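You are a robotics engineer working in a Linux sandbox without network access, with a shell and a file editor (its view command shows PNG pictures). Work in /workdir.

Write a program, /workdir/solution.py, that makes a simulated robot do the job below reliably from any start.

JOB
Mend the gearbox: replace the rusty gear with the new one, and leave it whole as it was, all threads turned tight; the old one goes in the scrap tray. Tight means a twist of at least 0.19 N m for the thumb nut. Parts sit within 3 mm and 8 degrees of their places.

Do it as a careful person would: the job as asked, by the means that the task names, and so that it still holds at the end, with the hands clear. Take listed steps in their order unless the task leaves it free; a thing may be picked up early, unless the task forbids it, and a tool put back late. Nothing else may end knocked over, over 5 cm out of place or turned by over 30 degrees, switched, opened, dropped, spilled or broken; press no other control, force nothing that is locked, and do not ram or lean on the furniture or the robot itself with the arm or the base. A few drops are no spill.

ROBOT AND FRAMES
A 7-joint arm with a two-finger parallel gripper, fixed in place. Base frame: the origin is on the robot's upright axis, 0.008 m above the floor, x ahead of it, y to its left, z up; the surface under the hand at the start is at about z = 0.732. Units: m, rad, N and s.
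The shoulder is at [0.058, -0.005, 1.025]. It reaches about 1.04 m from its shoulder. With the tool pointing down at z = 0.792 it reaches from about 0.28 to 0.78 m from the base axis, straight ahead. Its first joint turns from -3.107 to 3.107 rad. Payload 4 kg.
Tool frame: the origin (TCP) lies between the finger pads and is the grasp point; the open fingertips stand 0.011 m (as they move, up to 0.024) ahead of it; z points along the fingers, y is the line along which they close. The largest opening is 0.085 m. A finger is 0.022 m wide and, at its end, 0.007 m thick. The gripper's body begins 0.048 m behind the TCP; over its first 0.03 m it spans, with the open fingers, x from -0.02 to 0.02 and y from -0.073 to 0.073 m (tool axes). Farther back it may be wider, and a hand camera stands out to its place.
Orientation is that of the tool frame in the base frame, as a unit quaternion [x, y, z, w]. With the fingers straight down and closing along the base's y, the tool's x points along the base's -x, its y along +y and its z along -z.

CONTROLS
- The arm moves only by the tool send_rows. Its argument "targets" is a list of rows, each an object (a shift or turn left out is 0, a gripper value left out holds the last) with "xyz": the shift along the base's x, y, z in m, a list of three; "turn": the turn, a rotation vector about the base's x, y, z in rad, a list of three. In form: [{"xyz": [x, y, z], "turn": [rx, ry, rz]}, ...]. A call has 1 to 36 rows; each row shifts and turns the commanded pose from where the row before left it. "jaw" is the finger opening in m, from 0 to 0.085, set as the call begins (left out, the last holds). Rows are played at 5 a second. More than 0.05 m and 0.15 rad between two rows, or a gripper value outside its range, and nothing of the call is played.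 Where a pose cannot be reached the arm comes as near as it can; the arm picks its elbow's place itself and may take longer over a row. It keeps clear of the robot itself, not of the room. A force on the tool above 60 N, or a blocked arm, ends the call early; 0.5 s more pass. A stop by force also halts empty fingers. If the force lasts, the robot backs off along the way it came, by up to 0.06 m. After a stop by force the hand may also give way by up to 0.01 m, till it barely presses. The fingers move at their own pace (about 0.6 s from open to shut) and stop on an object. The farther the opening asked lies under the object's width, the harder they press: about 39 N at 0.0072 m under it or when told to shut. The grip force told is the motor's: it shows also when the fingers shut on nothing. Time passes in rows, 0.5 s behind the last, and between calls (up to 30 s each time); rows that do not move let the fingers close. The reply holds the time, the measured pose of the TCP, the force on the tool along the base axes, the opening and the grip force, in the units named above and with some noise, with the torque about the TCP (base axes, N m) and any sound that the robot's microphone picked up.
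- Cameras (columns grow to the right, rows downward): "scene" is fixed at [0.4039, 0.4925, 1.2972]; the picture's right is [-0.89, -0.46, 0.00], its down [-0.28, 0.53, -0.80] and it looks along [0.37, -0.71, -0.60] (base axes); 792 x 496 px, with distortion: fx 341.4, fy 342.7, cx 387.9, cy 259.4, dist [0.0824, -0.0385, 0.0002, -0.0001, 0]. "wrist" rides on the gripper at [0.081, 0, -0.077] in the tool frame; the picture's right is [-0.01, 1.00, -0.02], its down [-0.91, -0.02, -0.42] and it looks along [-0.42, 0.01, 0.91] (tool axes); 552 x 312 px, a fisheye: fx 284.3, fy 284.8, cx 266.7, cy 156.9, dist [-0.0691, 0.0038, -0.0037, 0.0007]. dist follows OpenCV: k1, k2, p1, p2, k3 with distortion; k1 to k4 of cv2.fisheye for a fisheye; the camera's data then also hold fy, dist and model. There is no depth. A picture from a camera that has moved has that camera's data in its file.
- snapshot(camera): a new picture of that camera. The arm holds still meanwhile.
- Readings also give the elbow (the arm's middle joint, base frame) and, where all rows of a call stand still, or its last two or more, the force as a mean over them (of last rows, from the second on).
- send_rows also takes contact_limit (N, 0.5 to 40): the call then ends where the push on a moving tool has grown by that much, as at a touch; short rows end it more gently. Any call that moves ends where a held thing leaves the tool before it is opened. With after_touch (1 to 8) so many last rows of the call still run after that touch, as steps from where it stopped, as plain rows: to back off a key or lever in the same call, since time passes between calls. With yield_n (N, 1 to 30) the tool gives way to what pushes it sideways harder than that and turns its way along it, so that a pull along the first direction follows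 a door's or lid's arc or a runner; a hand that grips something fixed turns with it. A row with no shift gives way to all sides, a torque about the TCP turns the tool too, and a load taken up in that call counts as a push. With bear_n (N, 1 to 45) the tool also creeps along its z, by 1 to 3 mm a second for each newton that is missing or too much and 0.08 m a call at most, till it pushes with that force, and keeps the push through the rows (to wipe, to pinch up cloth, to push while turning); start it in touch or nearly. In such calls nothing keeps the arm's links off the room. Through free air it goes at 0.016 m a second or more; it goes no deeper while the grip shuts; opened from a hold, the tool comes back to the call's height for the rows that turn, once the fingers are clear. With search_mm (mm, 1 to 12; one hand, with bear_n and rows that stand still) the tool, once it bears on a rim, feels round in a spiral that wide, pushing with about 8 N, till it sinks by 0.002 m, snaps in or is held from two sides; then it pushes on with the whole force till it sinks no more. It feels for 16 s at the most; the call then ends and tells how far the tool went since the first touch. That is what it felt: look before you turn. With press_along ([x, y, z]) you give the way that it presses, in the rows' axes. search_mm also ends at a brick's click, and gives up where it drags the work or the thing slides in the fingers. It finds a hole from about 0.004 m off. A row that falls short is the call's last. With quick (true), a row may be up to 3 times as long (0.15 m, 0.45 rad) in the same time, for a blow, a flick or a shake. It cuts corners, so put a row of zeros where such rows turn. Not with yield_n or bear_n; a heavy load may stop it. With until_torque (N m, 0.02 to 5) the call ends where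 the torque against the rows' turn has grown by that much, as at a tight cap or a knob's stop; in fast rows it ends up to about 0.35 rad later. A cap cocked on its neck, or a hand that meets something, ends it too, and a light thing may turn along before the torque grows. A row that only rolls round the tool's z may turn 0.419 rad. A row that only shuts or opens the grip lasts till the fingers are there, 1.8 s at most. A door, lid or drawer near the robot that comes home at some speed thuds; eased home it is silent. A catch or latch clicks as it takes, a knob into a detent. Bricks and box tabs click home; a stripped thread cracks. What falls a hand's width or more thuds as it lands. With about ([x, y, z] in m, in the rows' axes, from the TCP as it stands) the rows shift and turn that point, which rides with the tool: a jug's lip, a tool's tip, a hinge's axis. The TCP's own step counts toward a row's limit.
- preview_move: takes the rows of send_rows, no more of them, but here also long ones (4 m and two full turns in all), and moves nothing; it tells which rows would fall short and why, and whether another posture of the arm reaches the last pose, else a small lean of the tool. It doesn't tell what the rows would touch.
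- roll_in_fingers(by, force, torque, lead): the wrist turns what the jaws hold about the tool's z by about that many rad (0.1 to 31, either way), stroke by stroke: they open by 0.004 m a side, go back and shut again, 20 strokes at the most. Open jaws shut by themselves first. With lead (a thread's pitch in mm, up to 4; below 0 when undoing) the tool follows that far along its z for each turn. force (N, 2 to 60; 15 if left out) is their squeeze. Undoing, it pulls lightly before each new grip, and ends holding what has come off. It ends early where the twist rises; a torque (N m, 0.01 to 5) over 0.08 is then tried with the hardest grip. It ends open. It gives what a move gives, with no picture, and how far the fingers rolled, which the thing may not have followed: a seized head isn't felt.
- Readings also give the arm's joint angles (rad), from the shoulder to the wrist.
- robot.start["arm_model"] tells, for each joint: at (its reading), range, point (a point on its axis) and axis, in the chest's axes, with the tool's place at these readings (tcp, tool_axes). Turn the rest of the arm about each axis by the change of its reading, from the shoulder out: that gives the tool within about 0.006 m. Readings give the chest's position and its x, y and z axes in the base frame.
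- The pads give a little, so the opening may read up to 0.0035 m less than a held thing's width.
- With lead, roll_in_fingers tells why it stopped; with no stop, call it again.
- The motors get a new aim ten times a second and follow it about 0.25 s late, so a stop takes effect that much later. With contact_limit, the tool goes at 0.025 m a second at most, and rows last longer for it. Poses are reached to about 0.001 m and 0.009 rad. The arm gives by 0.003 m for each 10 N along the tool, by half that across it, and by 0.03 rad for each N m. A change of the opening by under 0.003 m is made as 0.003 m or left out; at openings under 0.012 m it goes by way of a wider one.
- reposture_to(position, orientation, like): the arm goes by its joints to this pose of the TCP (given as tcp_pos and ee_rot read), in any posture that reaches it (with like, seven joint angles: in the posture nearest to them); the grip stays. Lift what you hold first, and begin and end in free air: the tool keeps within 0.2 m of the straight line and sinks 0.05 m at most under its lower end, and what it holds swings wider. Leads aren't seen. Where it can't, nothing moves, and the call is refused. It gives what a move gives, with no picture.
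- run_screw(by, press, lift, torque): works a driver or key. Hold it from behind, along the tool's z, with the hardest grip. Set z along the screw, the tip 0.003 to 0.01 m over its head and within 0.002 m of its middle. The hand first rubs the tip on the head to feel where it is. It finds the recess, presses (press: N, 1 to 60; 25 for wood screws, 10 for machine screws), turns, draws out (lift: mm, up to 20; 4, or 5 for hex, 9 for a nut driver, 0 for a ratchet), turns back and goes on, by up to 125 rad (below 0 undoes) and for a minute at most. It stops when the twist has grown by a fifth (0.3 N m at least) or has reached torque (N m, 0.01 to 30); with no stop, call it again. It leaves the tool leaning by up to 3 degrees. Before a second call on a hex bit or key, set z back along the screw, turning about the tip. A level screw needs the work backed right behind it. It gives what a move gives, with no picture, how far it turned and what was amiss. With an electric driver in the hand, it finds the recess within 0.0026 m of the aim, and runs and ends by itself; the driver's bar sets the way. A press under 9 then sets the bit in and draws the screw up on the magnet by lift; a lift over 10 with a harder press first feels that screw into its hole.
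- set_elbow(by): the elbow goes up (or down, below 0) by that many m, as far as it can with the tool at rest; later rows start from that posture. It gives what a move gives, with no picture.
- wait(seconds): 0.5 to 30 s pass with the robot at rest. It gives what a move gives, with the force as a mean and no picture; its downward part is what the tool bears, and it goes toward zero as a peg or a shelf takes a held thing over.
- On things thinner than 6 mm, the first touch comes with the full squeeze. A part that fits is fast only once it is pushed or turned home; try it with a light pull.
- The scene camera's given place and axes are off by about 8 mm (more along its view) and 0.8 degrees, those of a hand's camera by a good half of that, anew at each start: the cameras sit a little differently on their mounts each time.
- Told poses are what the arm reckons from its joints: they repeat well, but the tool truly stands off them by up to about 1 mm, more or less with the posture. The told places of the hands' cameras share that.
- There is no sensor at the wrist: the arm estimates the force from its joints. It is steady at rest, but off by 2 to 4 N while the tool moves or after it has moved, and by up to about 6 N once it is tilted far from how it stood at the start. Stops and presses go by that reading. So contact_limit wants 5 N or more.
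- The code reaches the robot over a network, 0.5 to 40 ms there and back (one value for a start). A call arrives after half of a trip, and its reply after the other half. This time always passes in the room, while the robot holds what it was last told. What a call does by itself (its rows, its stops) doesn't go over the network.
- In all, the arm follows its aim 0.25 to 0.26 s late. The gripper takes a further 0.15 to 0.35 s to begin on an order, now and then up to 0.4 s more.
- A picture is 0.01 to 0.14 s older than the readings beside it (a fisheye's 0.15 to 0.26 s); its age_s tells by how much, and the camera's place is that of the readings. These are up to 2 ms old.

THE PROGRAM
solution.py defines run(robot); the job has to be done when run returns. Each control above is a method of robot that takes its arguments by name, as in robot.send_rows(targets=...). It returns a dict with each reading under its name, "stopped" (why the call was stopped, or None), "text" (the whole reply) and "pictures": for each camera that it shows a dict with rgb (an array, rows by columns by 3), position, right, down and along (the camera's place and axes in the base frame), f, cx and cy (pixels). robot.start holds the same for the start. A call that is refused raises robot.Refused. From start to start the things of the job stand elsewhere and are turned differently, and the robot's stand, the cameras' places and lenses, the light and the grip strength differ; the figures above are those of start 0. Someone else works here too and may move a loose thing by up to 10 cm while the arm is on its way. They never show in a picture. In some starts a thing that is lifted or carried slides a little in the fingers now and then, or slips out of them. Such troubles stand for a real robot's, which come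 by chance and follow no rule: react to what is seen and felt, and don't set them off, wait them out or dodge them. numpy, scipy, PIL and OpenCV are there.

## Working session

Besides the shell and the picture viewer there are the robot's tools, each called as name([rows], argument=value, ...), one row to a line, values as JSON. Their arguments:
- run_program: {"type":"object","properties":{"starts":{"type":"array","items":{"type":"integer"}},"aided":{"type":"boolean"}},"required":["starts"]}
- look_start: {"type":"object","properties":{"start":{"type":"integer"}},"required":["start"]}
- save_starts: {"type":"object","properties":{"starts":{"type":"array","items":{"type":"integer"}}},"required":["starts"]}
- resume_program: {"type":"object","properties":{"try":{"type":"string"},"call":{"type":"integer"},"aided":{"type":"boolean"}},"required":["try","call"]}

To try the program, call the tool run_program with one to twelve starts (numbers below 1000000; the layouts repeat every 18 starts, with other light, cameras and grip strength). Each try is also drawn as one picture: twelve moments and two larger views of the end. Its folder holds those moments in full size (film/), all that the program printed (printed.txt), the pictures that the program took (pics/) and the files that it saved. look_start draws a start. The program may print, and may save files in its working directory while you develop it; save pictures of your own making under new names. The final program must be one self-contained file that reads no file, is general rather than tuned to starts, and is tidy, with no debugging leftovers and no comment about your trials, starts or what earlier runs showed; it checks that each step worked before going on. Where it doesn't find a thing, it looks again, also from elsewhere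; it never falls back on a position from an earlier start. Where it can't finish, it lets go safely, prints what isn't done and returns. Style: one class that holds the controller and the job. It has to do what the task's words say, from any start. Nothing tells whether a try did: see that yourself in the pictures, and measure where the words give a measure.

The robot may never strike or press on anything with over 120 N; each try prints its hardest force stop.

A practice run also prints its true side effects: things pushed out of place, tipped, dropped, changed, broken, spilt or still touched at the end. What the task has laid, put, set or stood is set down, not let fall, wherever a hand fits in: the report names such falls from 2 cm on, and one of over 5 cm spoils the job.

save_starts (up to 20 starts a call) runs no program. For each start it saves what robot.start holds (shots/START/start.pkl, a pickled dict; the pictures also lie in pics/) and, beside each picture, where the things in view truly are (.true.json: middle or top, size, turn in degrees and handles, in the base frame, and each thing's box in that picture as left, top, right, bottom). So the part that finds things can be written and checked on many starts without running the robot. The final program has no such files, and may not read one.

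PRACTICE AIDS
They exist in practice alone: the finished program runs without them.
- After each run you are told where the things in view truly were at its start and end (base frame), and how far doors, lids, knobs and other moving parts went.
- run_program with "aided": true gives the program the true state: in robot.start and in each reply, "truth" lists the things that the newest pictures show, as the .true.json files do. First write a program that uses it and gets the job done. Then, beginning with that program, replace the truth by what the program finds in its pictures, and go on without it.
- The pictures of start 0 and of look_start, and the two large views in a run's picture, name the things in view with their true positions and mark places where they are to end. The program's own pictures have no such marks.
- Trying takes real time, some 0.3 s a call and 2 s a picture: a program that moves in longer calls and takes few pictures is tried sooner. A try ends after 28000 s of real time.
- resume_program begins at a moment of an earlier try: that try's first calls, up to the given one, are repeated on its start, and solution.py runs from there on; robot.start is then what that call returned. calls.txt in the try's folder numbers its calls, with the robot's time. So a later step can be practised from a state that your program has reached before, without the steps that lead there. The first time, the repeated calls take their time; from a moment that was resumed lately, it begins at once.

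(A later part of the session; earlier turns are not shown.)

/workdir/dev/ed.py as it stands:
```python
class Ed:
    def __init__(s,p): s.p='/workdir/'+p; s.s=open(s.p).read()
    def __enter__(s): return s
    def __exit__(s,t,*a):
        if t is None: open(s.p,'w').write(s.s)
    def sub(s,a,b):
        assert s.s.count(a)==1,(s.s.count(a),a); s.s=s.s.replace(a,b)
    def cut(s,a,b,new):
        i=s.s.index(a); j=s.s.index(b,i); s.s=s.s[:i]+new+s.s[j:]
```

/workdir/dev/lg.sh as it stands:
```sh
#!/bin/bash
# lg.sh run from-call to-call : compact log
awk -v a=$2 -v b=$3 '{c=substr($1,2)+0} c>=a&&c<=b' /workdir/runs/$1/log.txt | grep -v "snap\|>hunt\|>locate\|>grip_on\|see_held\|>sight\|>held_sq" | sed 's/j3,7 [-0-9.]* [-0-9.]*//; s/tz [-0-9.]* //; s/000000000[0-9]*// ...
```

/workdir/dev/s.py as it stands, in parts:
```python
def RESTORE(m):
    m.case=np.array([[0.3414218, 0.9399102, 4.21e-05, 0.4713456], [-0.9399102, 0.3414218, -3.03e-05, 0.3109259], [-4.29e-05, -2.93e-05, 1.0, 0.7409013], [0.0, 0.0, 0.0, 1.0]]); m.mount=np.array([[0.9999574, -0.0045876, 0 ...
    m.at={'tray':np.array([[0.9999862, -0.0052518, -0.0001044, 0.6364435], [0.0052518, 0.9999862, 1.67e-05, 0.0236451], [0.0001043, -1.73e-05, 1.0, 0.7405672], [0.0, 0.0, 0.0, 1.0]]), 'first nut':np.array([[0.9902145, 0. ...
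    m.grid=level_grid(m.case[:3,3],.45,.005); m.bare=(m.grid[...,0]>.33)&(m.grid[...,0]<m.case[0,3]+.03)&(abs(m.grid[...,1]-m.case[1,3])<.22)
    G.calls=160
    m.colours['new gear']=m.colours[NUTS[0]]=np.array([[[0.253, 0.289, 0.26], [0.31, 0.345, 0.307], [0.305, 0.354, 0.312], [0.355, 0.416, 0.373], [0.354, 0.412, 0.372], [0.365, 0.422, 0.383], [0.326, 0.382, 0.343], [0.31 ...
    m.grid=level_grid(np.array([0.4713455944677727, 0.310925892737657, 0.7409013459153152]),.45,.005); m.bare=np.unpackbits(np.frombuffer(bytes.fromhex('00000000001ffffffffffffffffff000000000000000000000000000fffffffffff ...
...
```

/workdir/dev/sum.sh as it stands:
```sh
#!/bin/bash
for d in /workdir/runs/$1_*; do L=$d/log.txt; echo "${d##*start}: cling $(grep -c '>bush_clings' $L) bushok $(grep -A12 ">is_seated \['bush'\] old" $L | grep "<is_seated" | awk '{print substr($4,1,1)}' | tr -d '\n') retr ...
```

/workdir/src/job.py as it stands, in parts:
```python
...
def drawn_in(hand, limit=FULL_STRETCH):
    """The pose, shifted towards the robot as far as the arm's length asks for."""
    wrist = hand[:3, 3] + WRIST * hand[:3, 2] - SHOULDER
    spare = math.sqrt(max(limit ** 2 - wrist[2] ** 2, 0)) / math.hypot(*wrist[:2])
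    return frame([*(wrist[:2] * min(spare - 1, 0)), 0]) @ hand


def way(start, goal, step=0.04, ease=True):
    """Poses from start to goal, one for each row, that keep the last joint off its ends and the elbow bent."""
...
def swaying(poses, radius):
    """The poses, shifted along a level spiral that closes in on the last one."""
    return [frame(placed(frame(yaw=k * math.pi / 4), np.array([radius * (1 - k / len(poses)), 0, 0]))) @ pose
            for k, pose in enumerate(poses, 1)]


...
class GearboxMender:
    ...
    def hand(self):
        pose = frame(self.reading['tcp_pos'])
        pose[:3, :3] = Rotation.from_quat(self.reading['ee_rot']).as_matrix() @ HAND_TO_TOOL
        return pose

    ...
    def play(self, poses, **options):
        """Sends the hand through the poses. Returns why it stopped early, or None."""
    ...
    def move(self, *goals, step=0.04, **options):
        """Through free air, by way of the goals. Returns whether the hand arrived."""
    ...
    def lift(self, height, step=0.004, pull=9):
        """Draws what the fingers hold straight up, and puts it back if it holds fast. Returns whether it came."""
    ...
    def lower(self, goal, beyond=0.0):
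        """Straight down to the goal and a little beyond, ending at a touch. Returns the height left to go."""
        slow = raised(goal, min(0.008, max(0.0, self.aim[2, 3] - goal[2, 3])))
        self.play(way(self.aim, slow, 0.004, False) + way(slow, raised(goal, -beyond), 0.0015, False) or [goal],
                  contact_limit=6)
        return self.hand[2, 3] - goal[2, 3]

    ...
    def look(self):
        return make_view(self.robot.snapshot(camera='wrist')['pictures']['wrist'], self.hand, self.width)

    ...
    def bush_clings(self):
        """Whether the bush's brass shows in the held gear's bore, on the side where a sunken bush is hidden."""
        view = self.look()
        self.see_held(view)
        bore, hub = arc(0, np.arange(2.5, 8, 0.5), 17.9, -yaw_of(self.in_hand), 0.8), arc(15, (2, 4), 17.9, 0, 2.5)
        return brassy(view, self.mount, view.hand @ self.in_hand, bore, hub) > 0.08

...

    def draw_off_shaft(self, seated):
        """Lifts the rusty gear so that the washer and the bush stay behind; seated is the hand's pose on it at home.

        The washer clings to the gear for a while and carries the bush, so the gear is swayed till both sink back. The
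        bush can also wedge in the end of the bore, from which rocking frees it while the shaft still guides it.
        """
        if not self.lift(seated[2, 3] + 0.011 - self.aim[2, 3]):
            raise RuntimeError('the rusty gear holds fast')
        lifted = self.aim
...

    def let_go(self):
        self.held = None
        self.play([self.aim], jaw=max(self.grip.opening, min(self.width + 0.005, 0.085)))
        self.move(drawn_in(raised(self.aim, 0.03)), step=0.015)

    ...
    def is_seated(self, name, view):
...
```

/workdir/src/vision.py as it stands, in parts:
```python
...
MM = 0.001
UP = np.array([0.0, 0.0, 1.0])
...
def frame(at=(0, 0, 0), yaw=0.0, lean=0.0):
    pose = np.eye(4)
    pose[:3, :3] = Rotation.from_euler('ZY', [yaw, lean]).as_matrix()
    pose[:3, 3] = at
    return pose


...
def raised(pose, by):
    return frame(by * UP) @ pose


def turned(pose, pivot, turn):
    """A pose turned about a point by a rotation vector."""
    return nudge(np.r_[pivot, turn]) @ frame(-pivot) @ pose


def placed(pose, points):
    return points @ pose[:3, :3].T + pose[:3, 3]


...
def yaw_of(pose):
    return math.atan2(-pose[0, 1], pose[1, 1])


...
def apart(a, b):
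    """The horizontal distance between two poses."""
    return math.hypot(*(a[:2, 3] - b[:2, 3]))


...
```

View /workdir/pics/a.png

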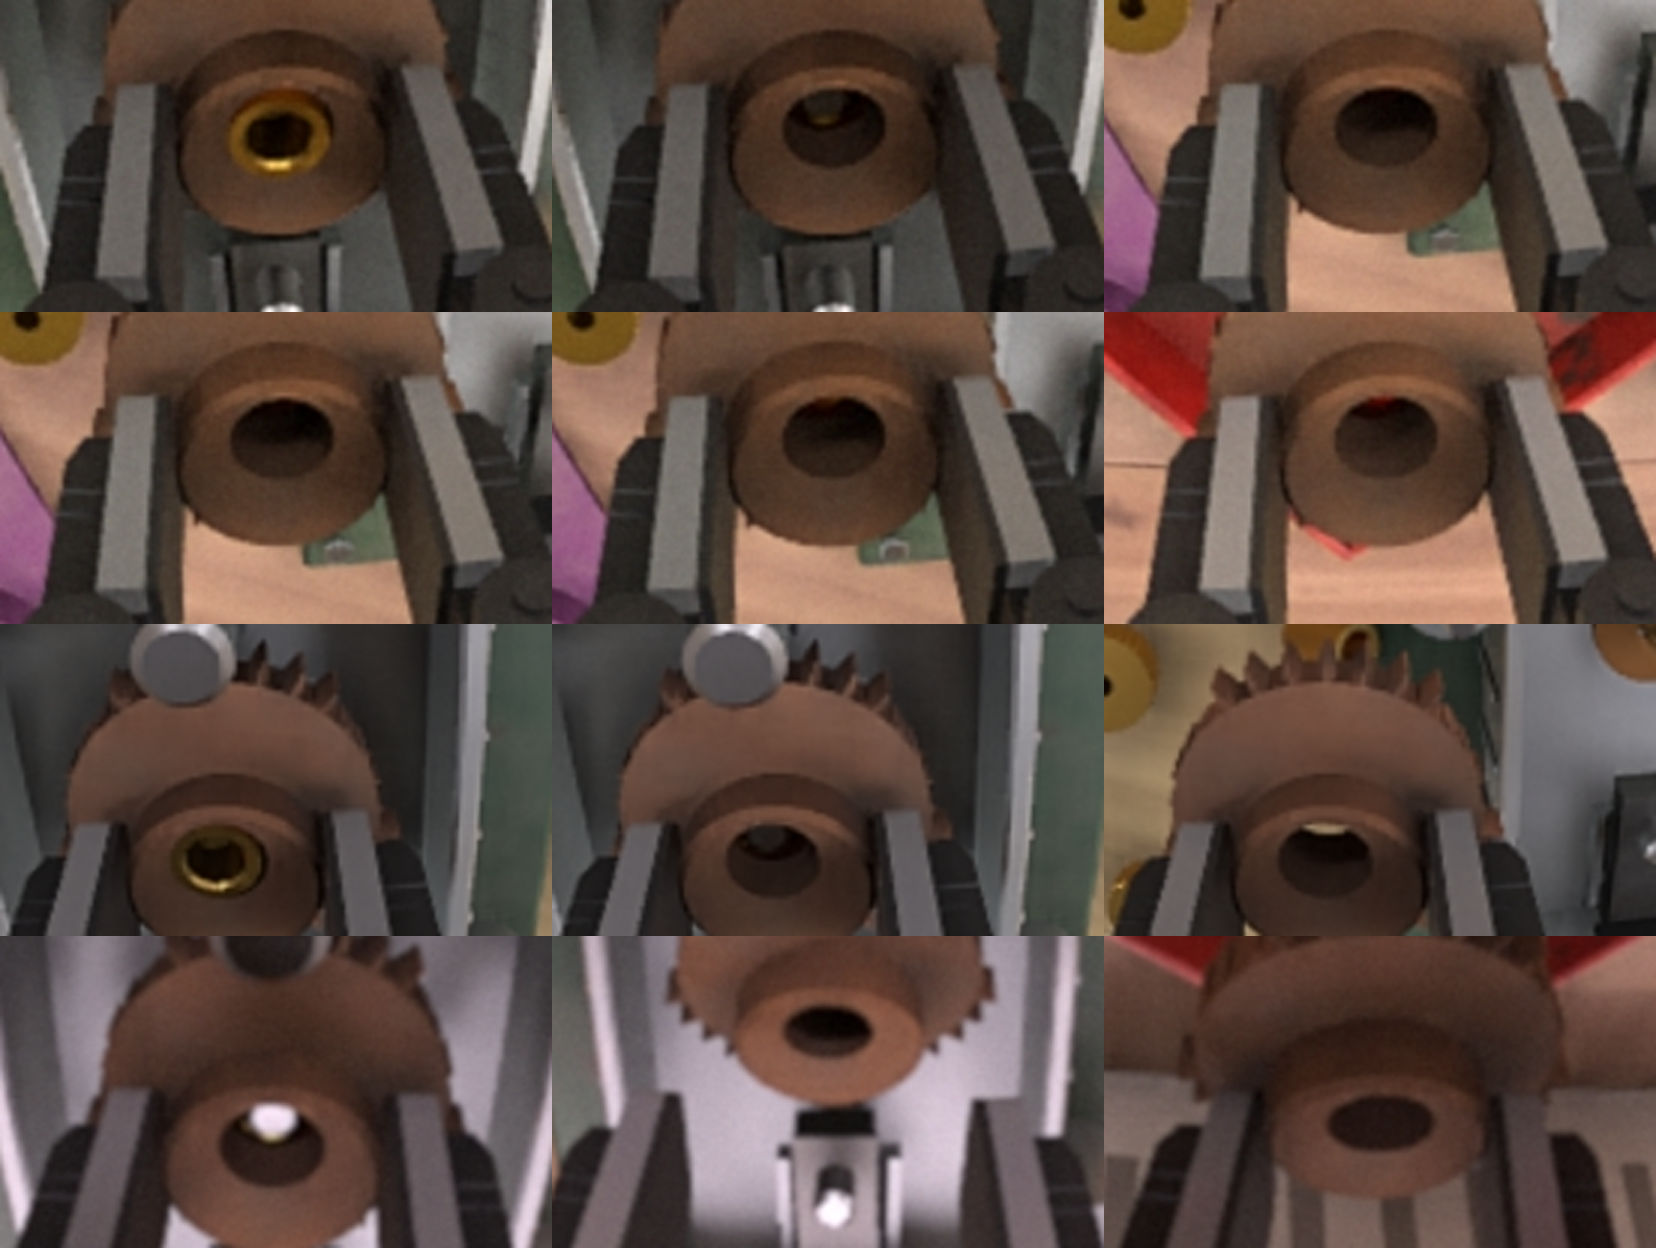

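```bash
cd /workdir; cat dev/restore.py dev/m8.py dev/m11.py dev/build.sh; python3 dev/restore.py 053_start174 130 | cut -c1-200; sed -n 126,136p runs/053_start174/calls.txt | cut -c1-150; grep -n "STUDS =" src/vision.py; cd dev; for r in 030 031 032 033 034 035 036 037 038 039 040 041 042 043; do echo $r $(./sum.sh $r 2>/dev/null | awk '{print $1 $3 $5}' | tr '\n' ' '); done
```

```text
"""usage: restore.py run call -> prints a snippet that restores the program's state at that call"""
import sys,pickle,numpy as np
R=pickle.load(open(f'/workdir/runs/{sys.argv[1]}/recs.pkl','rb')); call=int(sys.argv[2])
r=[r for r in R if r['call']>call][0]
a=lambda x:'np.array(%r)'%(np.round(x,7).tolist(),)
print('def RESTORE(m):')
print('    m.case=%s; m.mount=%s; m.table=m.case[2,3]; m.fitted=%r'%(a(r['case']),a(r['mount']),r['fitted']))
print('    m.at={%s}'%', '.join('%r:%s'%(k,a(v)) for k,v in r['at'].items()))
print('    m.grid=level_grid(m.case[:3,3],.45,.005); m.bare=(m.grid[...,0]>.33)&(m.grid[...,0]<m.case[0,3]+.03)&(abs(m.grid[...,1]-m.case[1,3])<.22)')
print('    G.calls=%d'%call)
if r['held'] and len(sys.argv)>3: print('    m.held=%r; m.in_hand=%s; m.grip=THINGS[m.held].pinches[0]'%(r['held'],a(r['in_hand'])))
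def MAIN(m):
    RESTORE(m); m.astray.add('new gear')
    m.move(raised(m.aim, 0.03))
    m.persist(lambda: m.put_on('new gear')); m.stand_clear(); print('done')
def MAIN(m):
    print('joints', m.reading['joint angles'], 'elbow', m.reading['elbow'], 'stretch', stretch(m.hand), 'tilt', tilt_of(m.hand))
    m.table = 0.731
    tray = np.array([0.847, -0.072, 0.731])
    pose = leaned_out(raised(hand_at(tray), 0.15), tray)
    print('way', [round(float(stretch(p)), 3) for p in way(drawn_in(raised(m.aim, m.table + 0.102 - m.aim[2, 3])), pose, 0.045)])
    m.look_at(tray, 0.15)
    print('joints', m.reading['joint angles'], 'elbow', m.reading['elbow'], 'stretch', stretch(m.hand))
    for k in range(4):
        try:
            m.unfold(); print('unfolded', m.reading['joint angles']); break
        except m.robot.Refused as e:
            print('refused', e, m.reading['joint angles'], m.reading['elbow'], m.reading['tcp_pos'])
#!/bin/bash
# usage: build.sh final | build.sh dev [main-snippet-file]
cd /workdir
cat src/vision.py src/job.py > solution.py
if [ "$1" != final ]; then
  echo "
TRACE = 'find_case sight locate see_held reach_for pick park scrap insert is_seated unscrew nut_height screw_down take_off put_on held_square hunt bush_clings draw_off_shaft check_shaft grip_on discard_old_gear follow_case lift unfold'.split()
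def MAIN(m): m.mend()" >> solution.py
  [ -n "$2" ] && cat "$2" >> solution.py
  cat dev/tail.py >> solution.py
fi
python3 -m py_compile solution.py && python3 -m pyflakes solution.py 2>/dev/null | head
def RESTORE(m):
    m.case=np.array([[-0.8099891, 0.586445, -8.24e-05, 0.6692895], [-0.586445, -0.8099891, 1.9e-05, 0.2581065], [-5.56e-05, 6.38e-05, 1.0, 0.731802], [0.0, 0.0, 0.0, 1.0]]); m.mount=np.array([[0.99999
    m.at={'tray':np.array([[0.6513169, -0.7588058, 2.7e-06, 0.7627046], [0.7588058, 0.6513169, -1.2e-05, -0.0143438], [7.4e-06, 9.8e-06, 1.0, 0.7321837], [0.0, 0.0, 0.0, 1.0]]), 'new gear':np.array([[
    m.grid=level_grid(m.case[:3,3],.45,.005); m.bare=(m.grid[...,0]>.33)&(m.grid[...,0]<m.case[0,3]+.03)&(abs(m.grid[...,1]-m.case[1,3])<.22)
    G.calls=130
126 389.6 s send_rows
127 391.4 s send_rows
128 391.4 s snapshot
129 397.1 s send_rows
130 397.1 s snapshot
131 399.4 s send_rows
132 407.1 s send_rows
133 409.0 s send_rows
134 411.8 s send_rows
135 411.8 s snapshot
136 414.7 s send_rows
174:STUDS = ((-40, -50), (40, 50))
030 24:0retry
031 29:0retry 30:1T 31:4T 32:3T 33:0retry 34:2T 35:3T 36:1T 37:6T 38:5T 39:40retry 40:0retry
032 39:0retry
033 41:5T 42:6T 43:3T 44:3FT 45:5T 46:7T 47:2T 48:5T 49:7T 50:2T 51:3T 52:3T
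034 53:7T 54:3T 55:3T 56:3T 57:9T 58:2T 59:5T 60:5T 61:4T 62:5T 63:1T 64:5T
035 61:0retry
036 65:5T 66:5T 67:1T 68:4T 69:1T 70:2T 71:3T 72:2T 73:32retry 74:6T 75:3T 76:5T
037 73:0retry
038 70:0retry
039 76:0retry
040 100:bushokhunt 101:bushokhunt 102:bushokhunt 103:bushokhunt 104:bushokhunt 105:bushokhunt 106:bushokhunt 107:bushokhunt 108:bushokhunt 109:bushokhunt 110:bushokhunt 111:bushokhunt
041 110:0retry
042 110:0retry
043 77:4T 78:3T 79:3T 80:1T 81:4T 82:3T 83:5T 84:3T 85:5T 86:7T 87:4T 88:8T
```

```bash
cd /workdir; python3 dev/restore.py 053_start174 135 held > dev/r174.py; cat > dev/x0.py <<'E'
def st(m, tag):
    m.look()
    b=[t for t in G.truth if 'bush' in t['name']]; g=[t for t in G.truth if 'rusty' in t['name']]; w=[t for t in G.truth if 'washer' in t['name']]
    f=lambda l: [(t['centre'], t['tilt'], t['yaw']) for t in l]
    print(tag, 'h', round((m.hand[2,3]-G.seated[2,3])*1e3,1), 'bush', f(b), 'gear', f(g), 'F', m.reading['contact_force'], (m.reading['stopped'] or '')[:20])
E
cat > dev/x1.py <<'E'
def MAIN(m):
    RESTORE(m)
    seated = G.seated = frame([0.6814,0.2662,0.7843], yaw_of(m.hand))
    st(m,'start')
    m.move(raised(seated,0.062), raised(seated,0.05), step=0.02)
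    print(m.lower(raised(seated,0.0)))
    st(m,'touch')
    for n in (10,18,28):
        m.play([m.aim]*8, bear_n=n); st(m,'bear %d'%n)
        if m.hand[2,3]<seated[2,3]+0.004: break
    m.move(raised(seated,0.011), step=0.004); st(m,'11')
    m.move(raised(seated,0.024), step=0.004); st(m,'24')
E
cat dev/r174.py dev/x0.py dev/x1.py > dev/s.py; dev/build.sh dev dev/s.py
```

```text
(no output)
```

resume_program(try="053_start174", call=135, aided=true)

```text
start 174: the program ran to its end; ended at 428 s after 14 calls; force stops 0; side effects: gb gear old is still touched; picture: runs/054_start174/film.png
truly, at the start (base frame, m): gear case middle [0.669, 0.258, 0.763], turned -144.0 degrees; gear middle [0.703, 0.494, 0.75], turned -126.0 degrees; drive pinion middle [0.715, 0.292, 0.772], turned -144.0 degrees; drive slider middle [0.616, 0.22, 0.759], turned -144.0 degrees; slider wiper middle [0.614, 0.219, 0.766], turned -144.0 degrees; gear case cover middle [0.673, 0.261, 0.784], turned -144.0 degrees; thumb nut middle [0.672, 0.322, 0.786], turned -144.0 degrees; thumb nut middle [0.666, 0.194, 0.786], turned -144.0 degrees; scrap tray top [0.762, -0.015, 0.736], turned -41.0 degrees
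truly, at the end (base frame, m): gear case middle [0.669, 0.258, 0.763], turned -144.0 degrees; gear bush middle [0.685, 0.268, 0.788], turned -141.0 degrees; gear middle [0.703, 0.494, 0.75], turned -126.0 degrees; drive pinion middle [0.715, 0.292, 0.772], turned -152.0 degrees; drive slider middle [0.616, 0.22, 0.759], turned -144.0 degrees; connecting rod middle [0.491, 0.164, 0.736], turned -146.0 degrees; slider wiper middle [0.614, 0.219, 0.766], turned -144.0 degrees; gear case cover middle [0.478, 0.327, 0.742], turned -129.0 degrees; thumb nut middle [0.589, 0.357, 0.74], turned 74.0 degrees; thumb nut middle [0.683, 0.113, 0.74], turned -37.0 degrees; rusty gear middle [0.685, 0.268, 0.787], turned -141.0 degrees; scrap tray top [0.762, -0.015, 0.736], turned -41.0 degrees; gear board middle [0.655, 0.515, 0.741], turned -101.0 degrees; gearbox leaflet middle [0.954, 0.291, 0.865], turned -78.0 degrees; scrap tray middle [0.762, -0.015, 0.745], turned -41.0 degrees
start h 61.5 bush [([0.641, 0.331, 0.805], 5, -143.0)] gear [([0.642, 0.33, 0.82], 0, -143.0)] F [1.0, -0.2, 2.0] 
0.016700000000000048
touch h 16.7 bush [([0.685, 0.27, 0.761], 1, -144.0)] gear [([0.685, 0.27, 0.775], 1, -143.0)] F [-0.6, -1.7, 1.9] stopped in row 11: t
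bear 10 h 16.6 bush [([0.685, 0.27, 0.761], 1, -144.0)] gear [([0.685, 0.27, 0.775], 1, -143.0)] F [-2.9, -2.9, 8.4] 
bear 18 h 13.0 bush [([0.685, 0.27, 0.761], 0, -144.0)] gear [([0.686, 0.27, 0.772], 1, -143.0)] F [-2.9, -3.0, 14.7] 
bear 28 h -1.7 bush [([0.685, 0.27, 0.761], 0, -141.0)] gear [([0.685, 0.27, 0.76], 0, -141.0)] F [-2.6, -1.5, 10.8] 
11 h 4.6 bush [([0.685, 0.27, 0.767], 0, -141.0)] gear [([0.685, 0.27, 0.766], 0, -141.0)] F [1.0, 4.2, -0.1] 
24 h 24.7 bush [([0.685, 0.268, 0.788], 1, -141.0)] gear [([0.685, 0.268, 0.787], 0, -141.0)] F [2.0, 0.3, -1.9] 
sim 428.3 real 73 calls 149
```

```bash
cd /workdir; cat > dev/x1.py <<'E'
def MAIN(m):
    RESTORE(m)
    seated = G.seated = frame([0.6814,0.2662,0.7843], yaw_of(m.hand))
    m.move(raised(seated,0.062), raised(seated,0.05), step=0.02)
    free = raised(seated,0.024)
    print(m.lower(free))
    for k in range(14):
        m.move(free, step=0.004)
        side = frame(0.009*m.case[:3,0]) @ free
        stop = m.play(way(m.aim, side, 0.0015, False) + [side], contact_limit=6)
        st(m, 'side %s %.1f'%(bool(stop), apart(m.hand, free)*1e3))
        m.move(free, step=0.004)
        gap = m.lower(raised(seated,0.007))
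        msg = 'gap %.1f'%(gap*1e3)
        if gap > 0.0115:
            m.play([m.aim] * 3, bear_n=8, search_mm=3); msg += ' searched h %.1f'%((m.hand[2,3]-seated[2,3])*1e3)
        if gap > 0.002:
            stop = m.play(way(m.aim, raised(seated,0.007), 0.002, False), contact_limit=30); msg += ' pressed %s h %.1f'%(bool(stop), (m.hand[2,3]-seated[2,3])*1e3)
        m.move(raised(seated,0.011), step=0.004)
        print('    ', msg)
E
cat dev/r174.py dev/x0.py dev/x1.py > dev/s.py; dev/build.sh dev dev/s.py; grep -n "def has_room" -A14 src/vision.py; grep -n "def apart" -A3 src/vision.py; grep -n "def model" -A22 src/vision.py
```

```text
511:def has_room(part, pose, others, table):
512-    """Whether a part could be at a pose without sinking into the table or other bodies."""
513-    core = placed(pose, part.core)
514-    sunk = [core[:, 2] < table - MM] + [body.fills(placed(np.linalg.inv(where), core)) for body, where in others]
515-    return np.any(sunk, axis=0).mean() < 0.15
516-
517-
518-def tumbled(part, views, mount, guess, ground):
519-    """Likely poses of a part that fell about a guess and may lie any way up, by a random search that narrows."""
520-    random, middle, back = np.random.default_rng(0), frame(part.pinches[0].at), frame(-part.pinches[0].at)
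521-    poses, core = (guess @ middle)[None], part.core[::3] - middle[:3, 3]
522-
523-    def support(batch):
524-        points = placed_each(batch, core)
525-        heights = ground(points)
75:def apart(a, b):
76-    """The horizontal distance between two poses."""
77-    return math.hypot(*(a[:2, 3] - b[:2, 3]))
78-
120:def model(solids, base=None, lift=0.0, **facts):
121-    """A part made of solids (a hole cuts those listed before it), maybe standing at lift on a base part."""
122-    def fills(points):
123-        local = points - lift * UP
124-        filled = np.zeros(points.shape[:-1], bool)
125-        for s in solids:
126-            here = s.covers(local) & (local[..., 2] > s.low) & (local[..., 2] <= s.high)
127-            filled = filled & ~here if s.hole else filled | here
128-        return filled | base.fills(points) if base else filled
129-
130-    def summit(points):
131-        height = np.full(points.shape[:-1], -1.0)
132-        for s in solids:
133-            height = np.where(s.covers(points), s.low if s.hole else np.maximum(height, s.high), height)
134-        return height
135-
136-    rows = [base.outline] if base else []
137-    for s in solids:
138-        for edge in s.edges:
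139-            each = np.ones(len(s.rim))
140-            rows.append(np.c_[s.rim, each * (lift + (s.low if edge in 'bus' else s.high)), -s.out if s.hole else s.out,
141-                              0 * each, each * ord(edge), each * (s.high - s.low)])
142-    outline = np.vstack(rows)
```

resume_program(try="053_start174", call=135, aided=true)

```text
start 174: the program ran to its end; ended at 599 s after 112 calls; force stops 0; side effects: gb gear old is still touched; picture: runs/055_start174/film.png
truly, at the start (base frame, m): gear case middle [0.669, 0.258, 0.763], turned -144.0 degrees; gear middle [0.703, 0.494, 0.75], turned -126.0 degrees; drive pinion middle [0.715, 0.292, 0.772], turned -144.0 degrees; drive slider middle [0.616, 0.22, 0.759], turned -144.0 degrees; slider wiper middle [0.614, 0.219, 0.766], turned -144.0 degrees; gear case cover middle [0.673, 0.261, 0.784], turned -144.0 degrees; thumb nut middle [0.672, 0.322, 0.786], turned -144.0 degrees; thumb nut middle [0.666, 0.194, 0.786], turned -144.0 degrees; scrap tray top [0.762, -0.015, 0.736], turned -41.0 degrees
truly, at the end (base frame, m): gear case middle [0.666, 0.257, 0.763], turned -144.0 degrees; gear bush middle [0.682, 0.269, 0.775], turned -128.0 degrees; gear middle [0.703, 0.494, 0.75], turned -126.0 degrees; drive pinion middle [0.712, 0.29, 0.772], turned -145.0 degrees; drive slider middle [0.614, 0.219, 0.759], turned -144.0 degrees; connecting rod middle [0.491, 0.164, 0.736], turned -146.0 degrees; slider wiper middle [0.612, 0.217, 0.766], turned -144.0 degrees; gear case cover middle [0.478, 0.327, 0.742], turned -129.0 degrees; thumb nut middle [0.589, 0.357, 0.74], turned 74.0 degrees; thumb nut middle [0.683, 0.113, 0.74], turned -37.0 degrees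; rusty gear middle [0.682, 0.269, 0.77], turned -129.0 degrees; scrap tray top [0.762, -0.015, 0.736], turned -41.0 degrees; gear board middle [0.655, 0.515, 0.741], turned -101.0 degrees; gearbox leaflet middle [0.954, 0.291, 0.865], turned -78.0 degrees; scrap tray middle [0.762, -0.015, 0.745], turned -41.0 degrees
sh [([0.682, 0.268, 0.77], 5, -144.0)] gear [([0.682, 0.268, 0.78], 4, -142.0)] F [0.5, -0.5, -1.0] stopped in row 6: th
     gap 15.3 searched h 12.7 pressed False h 12.7
side True 1.8 h 25.3 bush [([0.682, 0.268, 0.774], 1, -143.0)] gear [([0.683, 0.268, 0.783], 10, -142.0)] F [0.8, 4.5, 0.7] stopped in row 6: th
     gap 14.8 searched h 12.7 pressed False h 12.7
side True 1.0 h 24.1 bush [([0.682, 0.268, 0.773], 1, -141.0)] gear [([0.683, 0.268, 0.782], 11, -141.0)] F [0.3, 2.5, -0.8] stopped in row 6: th
     gap 13.8 searched h 12.7 pressed False h 12.7
side True 1.1 h 23.1 bush [([0.682, 0.268, 0.772], 1, -141.0)] gear [([0.683, 0.268, 0.781], 11, -140.0)] F [1.3, 3.1, -0.1] stopped in row 6: th
     gap 14.8 searched h 12.5 pressed False h 12.5
side True 5.8 h 27.3 bush [([0.681, 0.267, 0.777], 12, -139.0)] gear [([0.681, 0.266, 0.787], 2, -139.0)] F [-1.2, 0.2, 0.1] stopped in row 8: th
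     gap 15.0 searched h 12.2 pressed False h 12.6
side True 0.8 h 23.3 bush [([0.682, 0.268, 0.772], 2, -136.0)] gear [([0.683, 0.268, 0.782], 10, -136.0)] F [-0.9, 0.4, -1.3] stopped in row 5: th
     gap 14.9 searched h 12.4 pressed False h 12.4
side True 2.6 h 23.5 bush [([0.682, 0.268, 0.773], 5, -134.0)] gear [([0.682, 0.268, 0.782], 6, -134.0)] F [0.4, 0.7, -0.1] stopped in row 6: th
     gap 16.2 searched h 12.5 pressed False h 12.5
side True 1.8 h 20.7 bush [([0.682, 0.268, 0.77], 4, -129.0)] gear [([0.682, 0.268, 0.78], 6, -130.0)] F [0.6, 0.3, 1.2] stopped in row 5: th
     gap 14.8 searched h 12.2 pressed False h 12.2
side True 0.7 h 23.7 bush [([0.682, 0.268, 0.773], 2, -129.0)] gear [([0.683, 0.268, 0.782], 10, -129.0)] F [0.3, 0.2, -0.6] stopped in row 4: th
     gap 16.1 searched h 11.9 pressed False h 12.0
side True 0.6 h 24.8 bush [([0.682, 0.268, 0.774], 2, -129.0)] gear [([0.682, 0.269, 0.783], 9, -129.0)] F [1.0, -0.5, -4.0] stopped in row 5: th
     gap 15.0 searched h 12.1 pressed False h 12.1
side True 0.7 h 23.6 bush [([0.682, 0.268, 0.773], 2, -129.0)] gear [([0.683, 0.268, 0.782], 9, -129.0)] F [-0.6, 0.8, -1.0] stopped in row 4: th
     gap 15.4 searched h 10.9 pressed False h 10.8
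side True 0.4 h 24.4 bush [([0.682, 0.268, 0.775], 1, -129.0)] gear [([0.683, 0.269, 0.783], 9, -129.0)] F [2.3, 2.1, -0.1] stopped in row 4: th
     gap 15.7 searched h 1.7 pressed False h 6.5
side False 9.3 h 23.5 bush [([0.675, 0.264, 0.788], 1, -129.0)] gear [([0.674, 0.264, 0.783], 6, -129.0)] F [1.1, 1.5, -0.7] 
     gap -0.4
sim 598.5 real 675 calls 247
```

```bash
cd /workdir; head -8 runs/055_start174/printed.txt; dev/lg.sh 055_start174 135 160 200
```

```text
-9.999999999998899e-05
side True 1.0 h 24.3 bush [] gear [([0.685, 0.269, 0.783], 2, -143.0)] F [1.2, 0.8, 1.7] stopped in row 4: th
     gap 14.4 searched h 12.4 pressed False h 12.7
side True 3.4 h 20.9 bush [([0.682, 0.268, 0.77], 5, -144.0)] gear [([0.682, 0.268, 0.78], 4, -142.0)] F [0.5, -0.5, -1.0] stopped in row 6: th
     gap 15.3 searched h 12.7 pressed False h 12.7
side True 1.8 h 25.3 bush [([0.682, 0.268, 0.774], 1, -143.0)] gear [([0.683, 0.268, 0.783], 10, -142.0)] F [0.8, 4.5, 0.7] stopped in row 6: th
     gap 14.8 searched h 12.7 pressed False h 12.7
side True 1.0 h 24.1 bush [([0.682, 0.268, 0.773], 1, -141.0)] gear [([0.683, 0.268, 0.782], 11, -141.0)] F [0.3, 2.5, -0.8] stopped in row 6: th
136 send 11 p [681.4,266.2,834.3] e [0.0,0.0,0.0] f [1.4,-0.3,0.9] w 0.0301 
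137 send 11 {'cl': 6} p [681.5,266.5,808.2] e [0.1,0.3,-0.1] f [0.2,-1.2,2.2] w 0.0301 
138 send 1 p [681.5,266.4,808.2] e [0.1,0.2,-0.1] f [0.2,-1.1,2.2] w 0.0301 
139 send 8 {'cl': 6} p [680.4,265.9,808.6] e [6.3,5.0,0.3] f [1.2,0.8,1.7] w 0.0301 stopped in row 4: TOUCH
141 send 6 p [685.1,268.7,808.3] e [3.7,2.5,0.0] f [-6.4,-3.6,5.4] w 0.0301 
142 send 9 {'cl': 6} p [684.4,269.0,805.7] e [3.0,2.8,14.4] f [0.1,0.5,3.9] w 0.0301 stopped in row 4: TOUCH
143 send 3 {'bear_n': 8,'search_mm': 3} p [682.6,266.2,796.7] e [1.2,0.0,-9.0] f [1.4,1.7,3.7] w 0.0301 the tool went since the first touch: [-0.0015,-0.0025,-0.0088] stopped in row 3: it sank and bea
144 send 4 {'cl': 30} p [682.5,267.3,797.0] e [1.1,1.1,5.7] f [1.0,1.1,9.2] w 0.0301 
145 send 5 p [682.2,267.1,796.8] e [0.8,0.9,1.5] f [3.4,2.0,4.8] w 0.0301 
146 send 6 p [681.8,267.1,803.6] e [0.4,0.9,-4.7] f [8.7,5.6,-2.5] w 0.0301 
147 send 9 {'cl': 6} p [678.3,264.7,805.2] e [4.2,3.8,-3.1] f [0.5,-0.5,-1.0] w 0.0301 stopped in row 6: TOUCH
149 send 6 p [681.8,267.2,806.7] e [0.4,1.0,-1.6] f [-8.7,-5.6,-1.7] w 0.0301 
150 send 9 {'cl': 6} p [681.7,267.2,806.6] e [0.3,1.0,15.3] f [0.9,-2.3,-0.6] w 0.0301 stopped in row 3: TOUCH
151 send 3 {'bear_n': 8,'search_mm': 3} p [680.1,266.1,797.0] e [-1.3,-0.1,-9.6] f [1.1,0.7,1.4] w 0.0301 the tool went since the first touch: [-0.0015,-0.0011,-0.0094] stopped in row 3: it sank and b
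152 send 3 {'cl': 30} p [680.6,266.3,797.0] e [-0.8,0.1,5.7] f [-3.3,-1.4,10.1] w 0.0301 
153 send 5 p [680.6,266.4,797.0] e [-0.8,0.2,1.7] f [-1.3,-0.5,4.5] w 0.0301 
154 send 6 p [680.7,266.2,804.1] e [-0.7,0.0,-4.2] f [-2.2,1.5,-2.2] w 0.0301 
155 send 8 {'cl': 6} p [680.0,265.1,809.6] e [5.9,4.2,1.3] f [0.8,4.5,0.7] w 0.0301 stopped in row 6: TOUCH
157 send 6 p [682.1,266.8,806.6] e [0.7,0.6,-1.7] f [-11.1,-3.3,3.2] w 0.0301 
158 send 8 {'cl': 6} p [681.9,266.8,806.1] e [0.5,0.6,14.8] f [0.2,0.8,0.8] w 0.0301 stopped in row 3: TOUCH
159 send 3 {'bear_n': 8,'search_mm': 3} p [680.3,266.8,797.0] e [-1.1,0.6,-9.1] f [2.4,-1.7,2.2] w 0.0301 the tool went since the first touch: [-0.0014,-0.0001,-0.0087] stopped in row 3: it sank and b
160 send 4 {'cl': 30} p [680.7,266.5,797.0] e [-0.7,0.3,5.7] f [-3.4,-3.2,10.4] w 0.0301 
```

```bash
cd /workdir/dev; python3 - <<'E'
from ed import Ed
with Ed('src/job.py') as e:
    s=open('/workdir/src/job.py').read()
    a=s.index('    def draw_off_shaft'); b=s.index('    def let_go')
    e.sub(s[a:b], '''    def press_down(self, goal):
        """Presses the held gear down over a bush that has caught in the end of its bore, which frees the bush."""
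        self.play(way(self.aim, goal, 0.002, False) + [goal] * 2, contact_limit=35)

    def shake_bush_down(self):
        """The washer clings to the gear for a while and carries the bush, so the gear is swayed till both sink back."""
        lifted = self.aim
        for k, sway in enumerate(np.tile([0, 1, 0, 1.5], 9) * MM):
            if not self.bush_clings():
                return
            easing = min(k // 6, 3) * 0.5 * MM * np.array([math.cos(2.4 * k), math.sin(2.4 * k), 0])
            self.play(swaying([frame(easing) @ lifted] * 24, sway))
        raise RuntimeError('the bush sticks in the rusty gear')

    def draw_off_shaft(self, seated):
        """Lifts the rusty gear so that the washer and the bush stay behind; seated is the hand's pose on it at home.

        The gear is rocked while the shaft still guides the bush, and is put back if the bush comes along even so.
        """
        free, clear = raised(seated, 0.024), raised(seated, 0.05)
        aside = min((clear @ frame((0, y, 0.012)) for y in (-0.075, 0.075)), key=stretch)
        for tries_left in (3, 2, 1, 0):
            if not self.lift(seated[2, 3] + 0.011 - self.aim[2, 3]):
                raise RuntimeError('the rusty gear holds fast')
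            self.shake_bush_down()
            self.move(free, step=0.004)
            mouth = placed(free @ self.in_hand, 2 * MM * UP)
            self.play([turned(free, mouth, 0.07 * (1 - k / 18) * math.sin(k * math.pi / 3) * axis)
                       for axis in np.eye(3)[:2] for k in range(1, 19)])
            self.move(drawn_in(clear), step=0.008)
            self.move(drawn_in(raised(clear, 0.012)), drawn_in(aside), step=0.02)
            if self.is_seated('bush', self.look()) or not tries_left:
                return
            self.move(drawn_in(raised(clear, 0.012)), drawn_in(clear), step=0.02)
            if self.lower(free) > 2 * MM:
                return
            self.press_down(raised(seated, 2 * MM))

''')
E
cd ..; cat > dev/x1.py <<'E'
def MAIN(m):
    RESTORE(m)
    seated = G.seated = frame([0.6814,0.2662,0.7843], yaw_of(m.hand))
    for k in range(6):
        m.move(raised(seated,0.062), raised(seated,0.05), step=0.02)
        gap = m.lower(raised(seated,0.024))
        m.press_down(raised(seated,0.002)); st(m,'pressed')
        m.draw_off_shaft(seated); st(m,'drawn')
E
cat dev/r174.py dev/x0.py dev/x1.py > dev/s.py; dev/build.sh dev dev/s.py
```

```text
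(no output)
```

resume_program(try="053_start174", call=135, aided=true)

```text
start 174: the program ran to its end; ended at 678 s after 99 calls; force stops 0; side effects: gb gear old is still touched; picture: runs/056_start174/film.png
truly, at the start (base frame, m): gear case middle [0.669, 0.258, 0.763], turned -144.0 degrees; gear middle [0.703, 0.494, 0.75], turned -126.0 degrees; drive pinion middle [0.715, 0.292, 0.772], turned -144.0 degrees; drive slider middle [0.616, 0.22, 0.759], turned -144.0 degrees; slider wiper middle [0.614, 0.219, 0.766], turned -144.0 degrees; gear case cover middle [0.673, 0.261, 0.784], turned -144.0 degrees; thumb nut middle [0.672, 0.322, 0.786], turned -144.0 degrees; thumb nut middle [0.666, 0.194, 0.786], turned -144.0 degrees; scrap tray top [0.762, -0.015, 0.736], turned -41.0 degrees
truly, at the end (base frame, m): gear case middle [0.669, 0.258, 0.763], turned -144.0 degrees; gear bush middle [0.686, 0.27, 0.77], turned -142.0 degrees; gear middle [0.703, 0.494, 0.75], turned -126.0 degrees; drive pinion middle [0.715, 0.292, 0.772], turned -143.0 degrees; drive slider middle [0.616, 0.22, 0.759], turned -144.0 degrees; connecting rod middle [0.491, 0.164, 0.736], turned -146.0 degrees; slider wiper middle [0.615, 0.219, 0.766], turned -144.0 degrees; gear case cover middle [0.478, 0.327, 0.742], turned -129.0 degrees; thumb nut middle [0.589, 0.357, 0.74], turned 74.0 degrees; thumb nut middle [0.683, 0.113, 0.74], turned -37.0 degrees; rusty gear middle [0.686, 0.27, 0.77], turned -143.0 degrees; scrap tray top [0.762, -0.015, 0.736], turned -41.0 degrees; gear board middle [0.655, 0.515, 0.741], turned -101.0 degrees; gearbox leaflet middle [0.954, 0.291, 0.865], turned -78.0 degrees; scrap tray middle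 [0.762, -0.015, 0.745], turned -41.0 degrees
pressed h 13.0 bush [([0.685, 0.27, 0.761], 0, -144.0)] gear [([0.686, 0.27, 0.772], 1, -143.0)] F [-2.7, -1.9, 16.8] 
drawn h 62.3 bush [([0.685, 0.27, 0.761], 0, -147.0)] gear [([0.641, 0.33, 0.821], 1, -143.0)] F [0.2, -1.3, 0.4] 
pressed h 13.0 bush [([0.685, 0.27, 0.761], 0, -146.0)] gear [([0.686, 0.27, 0.772], 1, -143.0)] F [-5.7, -1.1, 14.7] 
Traceback (most recent call last):
  File "solution.py", line 1610, in run
    try: MAIN(G.m)
         ~~~~^^^^^
  File "solution.py", line 1545, in MAIN
    m.draw_off_shaft(seated); st(m,'drawn')
    ~~~~~~~~~~~~~~~~^^^^^^^^
  File "solution.py", line 1589, in g
    try: out = f(self, *a, **k)
               ~^^^^^^^^^^^^^^^
  File "solution.py", line 1201, in draw_off_shaft
    self.shake_bush_down()
    ~~~~~~~~~~~~~~~~~~~~^^
  File "solution.py", line 1189, in shake_bush_down
    raise RuntimeError('the bush sticks in the rusty gear')
RuntimeError: the bush sticks in the rusty gear

sim 677.8 real 757 calls 234
```

```bash
cd /workdir; dev/lg.sh 056_start174 135 182 200 | grep -v 'bush_clings \[\|fit RUSTY\|>lift'; dev/lg.sh 056_start174 182 240 200 | grep  'send\|^[0-9]* \[(' | head -40
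```

```text
136 send 11 p [681.3,266.0,834.5] e [-0.1,-0.2,0.2] f [1.1,-0.5,0.8] w 0.0301 
137 send 11 {'cl': 6} p [681.3,266.6,808.3] e [-0.1,0.4,0.0] f [-0.6,-0.6,1.8] w 0.0301 
138 send 14 {'cl': 35} p [681.6,266.5,797.3] e [0.2,0.3,11.0] f [-2.7,-1.9,16.8] w 0.0301 
139 >draw_off_shaft [] old gear
140 send 6 {'cl': 9} p [681.3,266.4,797.3] e [-0.1,0.2,2.0] f [3.2,1.0,5.7] w 0.0301 
140 <lift True
141 in hand [0.3,0.2,-0.7,-0.0,0.6,-3.3]
141 [([0.685,0.27,0.761],0)]
141 <bush_clings False
142 send 7 p [681.0,266.2,809.0] e [-0.4,0.0,0.7] f [1.5,-0.5,-0.5] w 0.0301 
143 send 36 p [681.3,266.1,808.8] e [-0.1,-0.1,0.5] f [0.4,0.5,0.0] w 0.0301 
144 send 7 p [682.0,266.4,834.7] e [0.6,0.2,0.4] f [0.1,0.4,0.2] w 0.0301 
145 send 11 p [637.4,326.8,846.6] e [0.1,-0.1,0.3] f [0.2,-1.3,0.4] w 0.0301 
146 >is_seated ['bush'] old gear
146 fit BUSH 1 q 0.98 d [0.1,-0.2,0.4,0.2,-0.3,0.0] at [685.0,269.9,750.5]
146 <is_seated True
148 send 11 p [681.7,266.1,834.7] e [0.3,-0.1,0.4] f [-0.3,1.1,2.4] w 0.0301 
149 send 11 {'cl': 6} p [681.8,266.0,808.3] e [0.4,-0.2,0.0] f [1.9,-0.6,3.1] w 0.0301 
150 send 14 {'cl': 35} p [682.0,266.6,797.3] e [0.6,0.4,11.0] f [-5.7,-1.1,14.7] w 0.0301 
151 >draw_off_shaft [] old gear
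152 send 6 {'cl': 9} p [681.5,266.5,797.3] e [0.1,0.3,2.0] f [0.0,0.9,4.5] w 0.0301 
152 <lift True
153 in hand [0.4,0.3,-1.0,-0.1,0.7,-3.7]
153 [([0.685,0.27,0.761],1)]
153 <bush_clings False
154 send 7 p [681.0,266.5,809.7] e [-0.4,0.3,1.4] f [-0.1,-0.9,-1.3] w 0.0301 
155 send 36 p [681.4,266.1,808.8] e [0.0,-0.1,0.5] f [-0.5,0.9,-1.7] w 0.0301 
156 send 7 p [681.9,266.5,834.1] e [0.5,0.3,-0.2] f [0.0,0.7,-1.1] w 0.0301 
157 send 11 p [637.9,327.1,846.8] e [0.6,0.2,0.5] f [1.2,-0.4,0.7] w 0.0301 
158 >is_seated ['bush'] old gear
158 fit BUSH 1 q 0.38 d [-0.0,0.1,-0.2,-0.1,0.0,0.0] at [685.5,269.4,750.2]
158 <is_seated False
159 send 11 p [682.0,266.1,834.3] e [0.6,-0.1,0.0] f [1.9,-0.5,0.6] w 0.0301 
160 send 11 {'cl': 6} p [681.6,266.2,808.6] e [0.2,0.0,0.3] f [-0.2,-0.2,1.6] w 0.0301 
161 send 14 {'cl': 35} p [681.8,266.5,787.5] e [0.4,0.3,1.2] f [0.3,0.3,1.9] w 0.0301 
162 send 6 {'cl': 9} p [681.7,266.6,795.9] e [0.3,0.4,0.6] f [1.7,0.3,-0.6] w 0.0301 
162 <lift True
163 in hand [0.5,0.6,-1.2,-0.1,0.7,-3.5]
163 [([0.685,0.27,0.769],0)]
163 <bush_clings True
164 send 24 p [681.7,266.6,796.2] e [0.3,0.4,0.9] f [1.5,0.2,-0.5] w 0.0301 
165 in hand [0.7,0.5,-1.3,-0.1,0.6,-3.0]
165 [([0.685,0.27,0.77],0)]
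165 <bush_clings True
166 send 24 p [682.0,266.7,796.4] e [0.6,0.5,1.1] f [1.0,0.7,2.0] w 0.0301 
167 in hand [0.8,0.5,-1.5,-0.1,0.5,-2.8]
167 [([0.685,0.27,0.77],1)]
167 <bush_clings True
168 send 24 p [682.0,266.7,796.3] e [0.6,0.5,1.0] f [1.3,0.7,2.0] w 0.0301 
169 in hand [0.9,0.4,-1.6,-0.1,0.4,-2.2]
169 [([0.685,0.27,0.77],1)]
169 <bush_clings True
170 send 24 p [682.1,266.8,796.4] e [0.7,0.6,1.1] f [-1.6,-0.1,1.4] w 0.0301 
171 in hand [1.0,0.4,-1.8,-0.1,0.3,-2.2]
171 [([0.685,0.27,0.77],1)]
171 <bush_clings True
172 send 24 p [682.1,266.8,796.3] e [0.7,0.6,1.0] f [-1.3,-0.1,1.4] w 0.0301 
173 in hand [1.1,0.4,-1.8,-0.0,0.2,-1.9]
173 [([0.685,0.27,0.77],1)]
173 <bush_clings True
174 send 24 p [682.1,266.7,796.1] e [0.7,0.5,0.8] f [-3.3,2.0,2.5] w 0.0301 
175 in hand [1.1,0.4,-2.0,-0.1,0.1,-1.8]
175 [([0.685,0.27,0.77],1)]
175 <bush_clings True
176 send 24 p [681.9,266.6,796.5] e [0.6,-0.1,1.2] f [-1.5,0.4,1.7] w 0.0301 
177 in hand [1.1,0.3,-2.1,-0.1,0.1,-1.7]
177 [([0.685,0.27,0.77],1)]
177 <bush_clings True
178 send 24 p [681.9,266.3,796.5] e [0.7,0.5,1.2] f [-0.1,2.1,0.9] w 0.0301 
179 in hand [1.3,0.5,-2.1,-0.0,-0.0,-1.4]
179 [([0.685,0.27,0.77],1)]
179 <bush_clings True
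180 send 24 p [682.0,266.9,796.0] e [0.1,0.5,0.7] f [-3.1,1.1,2.5] w 0.0301 
181 in hand [1.1,0.3,-2.2,-0.0,-0.1,-1.1]
181 [([0.685,0.27,0.77],1)]
181 <bush_clings True
182 send 24 p [682.0,266.8,796.3] e [1.1,0.4,1.0] f [0.6,-0.1,1.1] w 0.0301 
182 send 24 p [682.0,266.8,796.3] e [1.1,0.4,1.0] f [0.6,-0.1,1.1] w 0.0301 
183 [([0.685,0.27,0.77],1)]
184 send 24 p [682.0,266.5,795.8] e [0.4,0.8,0.5] f [-2.2,1.4,1.6] w 0.0301 
185 [([0.685,0.27,0.769],1)]
186 send 24 p [682.1,267.0,796.3] e [0.6,0.3,1.0] f [-2.4,-0.6,3.0] w 0.0301 
187 [([0.685,0.27,0.77],2)]
188 send 24 p [682.0,266.6,795.9] e [1.5,0.9,0.6] f [-0.6,1.0,1.8] w 0.0301 
189 [([0.685,0.27,0.77],1)]
190 send 24 p [682.2,266.8,796.1] e [-0.2,0.8,0.8] f [-3.5,2.1,1.3] w 0.0301 
191 [([0.685,0.27,0.77],2)]
192 send 24 p [682.2,267.0,796.2] e [1.4,-0.0,0.9] f [-2.4,0.7,1.3] w 0.0301 
193 [([0.685,0.27,0.77],2)]
194 send 24 p [682.1,266.4,796.2] e [0.8,1.2,0.9] f [-0.8,2.3,1.6] w 0.0301 
195 [([0.685,0.27,0.77],2)]
196 send 24 p [682.2,266.8,796.0] e [0.0,-0.0,0.7] f [-2.9,1.3,2.6] w 0.0301 
197 [([0.685,0.27,0.77],2)]
198 send 24 p [682.0,266.6,795.8] e [1.6,0.4,0.5] f [-1.0,0.1,1.6] w 0.0301 
199 [([0.685,0.27,0.769],2)]
200 send 24 p [682.2,266.6,795.8] e [-0.3,1.5,0.5] f [-3.5,2.1,0.9] w 0.0301 
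201 [([0.685,0.27,0.769],2)]
202 send 24 p [682.2,267.5,795.8] e [0.9,-0.2,0.5] f [-4.2,-0.6,1.3] w 0.0301 
203 [([0.685,0.27,0.769],2)]
204 send 24 p [682.2,267.0,796.1] e [1.8,2.0,0.8] f [-2.8,3.2,0.5] w 0.0301 
205 [([0.685,0.27,0.77],2)]
206 send 24 p [682.4,267.2,796.1] e [-0.5,0.8,0.8] f [-5.7,1.7,1.5] w 0.0301 
207 [([0.685,0.27,0.77],2)]
208 send 24 p [682.3,267.3,796.1] e [2.1,0.2,0.8] f [-2.8,1.2,0.4] w 0.0301 
209 [([0.685,0.27,0.77],2)]
210 send 24 p [682.3,266.7,796.2] e [0.6,2.0,0.9] f [-4.8,3.3,1.8] w 0.0301 
211 [([0.685,0.27,0.77],2)]
212 send 24 p [682.4,267.1,795.9] e [0.3,-0.4,0.6] f [-6.2,-0.4,3.5] w 0.0301 
213 [([0.685,0.27,0.77],2)]
214 send 24 p [682.2,266.6,796.0] e [2.2,0.9,0.7] f [-0.8,4.3,0.1] w 0.0301 
215 [([0.685,0.27,0.77],2)]
216 send 24 p [682.4,266.7,796.0] e [-0.4,1.1,0.7] f [-3.8,3.3,0.9] w 0.0301 
217 [([0.685,0.27,0.77],2)]
218 send 24 p [682.4,267.1,795.7] e [1.6,-0.5,0.4] f [-3.2,0.8,0.6] w 0.0301 
219 [([0.685,0.27,0.769],2)]
220 send 24 p [682.4,267.0,795.7] e [1.5,2.2,0.4] f [-3.3,2.5,-0.1] w 0.0301 
221 [([0.685,0.27,0.769],2)]
```

```bash
cd /workdir; cat > dev/x1.py <<'E'
def rel(m):
    m.look()
    b=[t for t in G.truth if 'bush' in t['name']]; g=[t for t in G.truth if 'rusty' in t['name']]
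    return '%s' % ([(round(t['centre'][2]*1e3), t['tilt'], round(t['yaw'])) for t in b+g],)
def MAIN(m):
    RESTORE(m)
    seated = G.seated = frame([0.6814,0.2662,0.7843], yaw_of(m.hand))
    m.move(raised(seated,0.062), raised(seated,0.05), step=0.02)
    free = raised(seated,0.024)
    m.lower(free)
    for k in range(24):
        m.press_down(raised(seated,0.009)); h=(m.hand[2,3]-seated[2,3])*1e3
        mode = k % 3
        if mode == 0: m.move(free, step=0.004)
        if mode == 1: m.play(swaying(way(m.aim, free, 0.0008, False), 1.2*MM) + [free])
        if mode == 2: m.play(way(m.aim, free, 0.016, False) + [free])
        print(k, 'mode', mode, 'h %.1f'%h, rel(m))
E
cat dev/r174.py dev/x0.py dev/x1.py > dev/s.py; dev/build.sh dev dev/s.py
```

```text
(no output)
```

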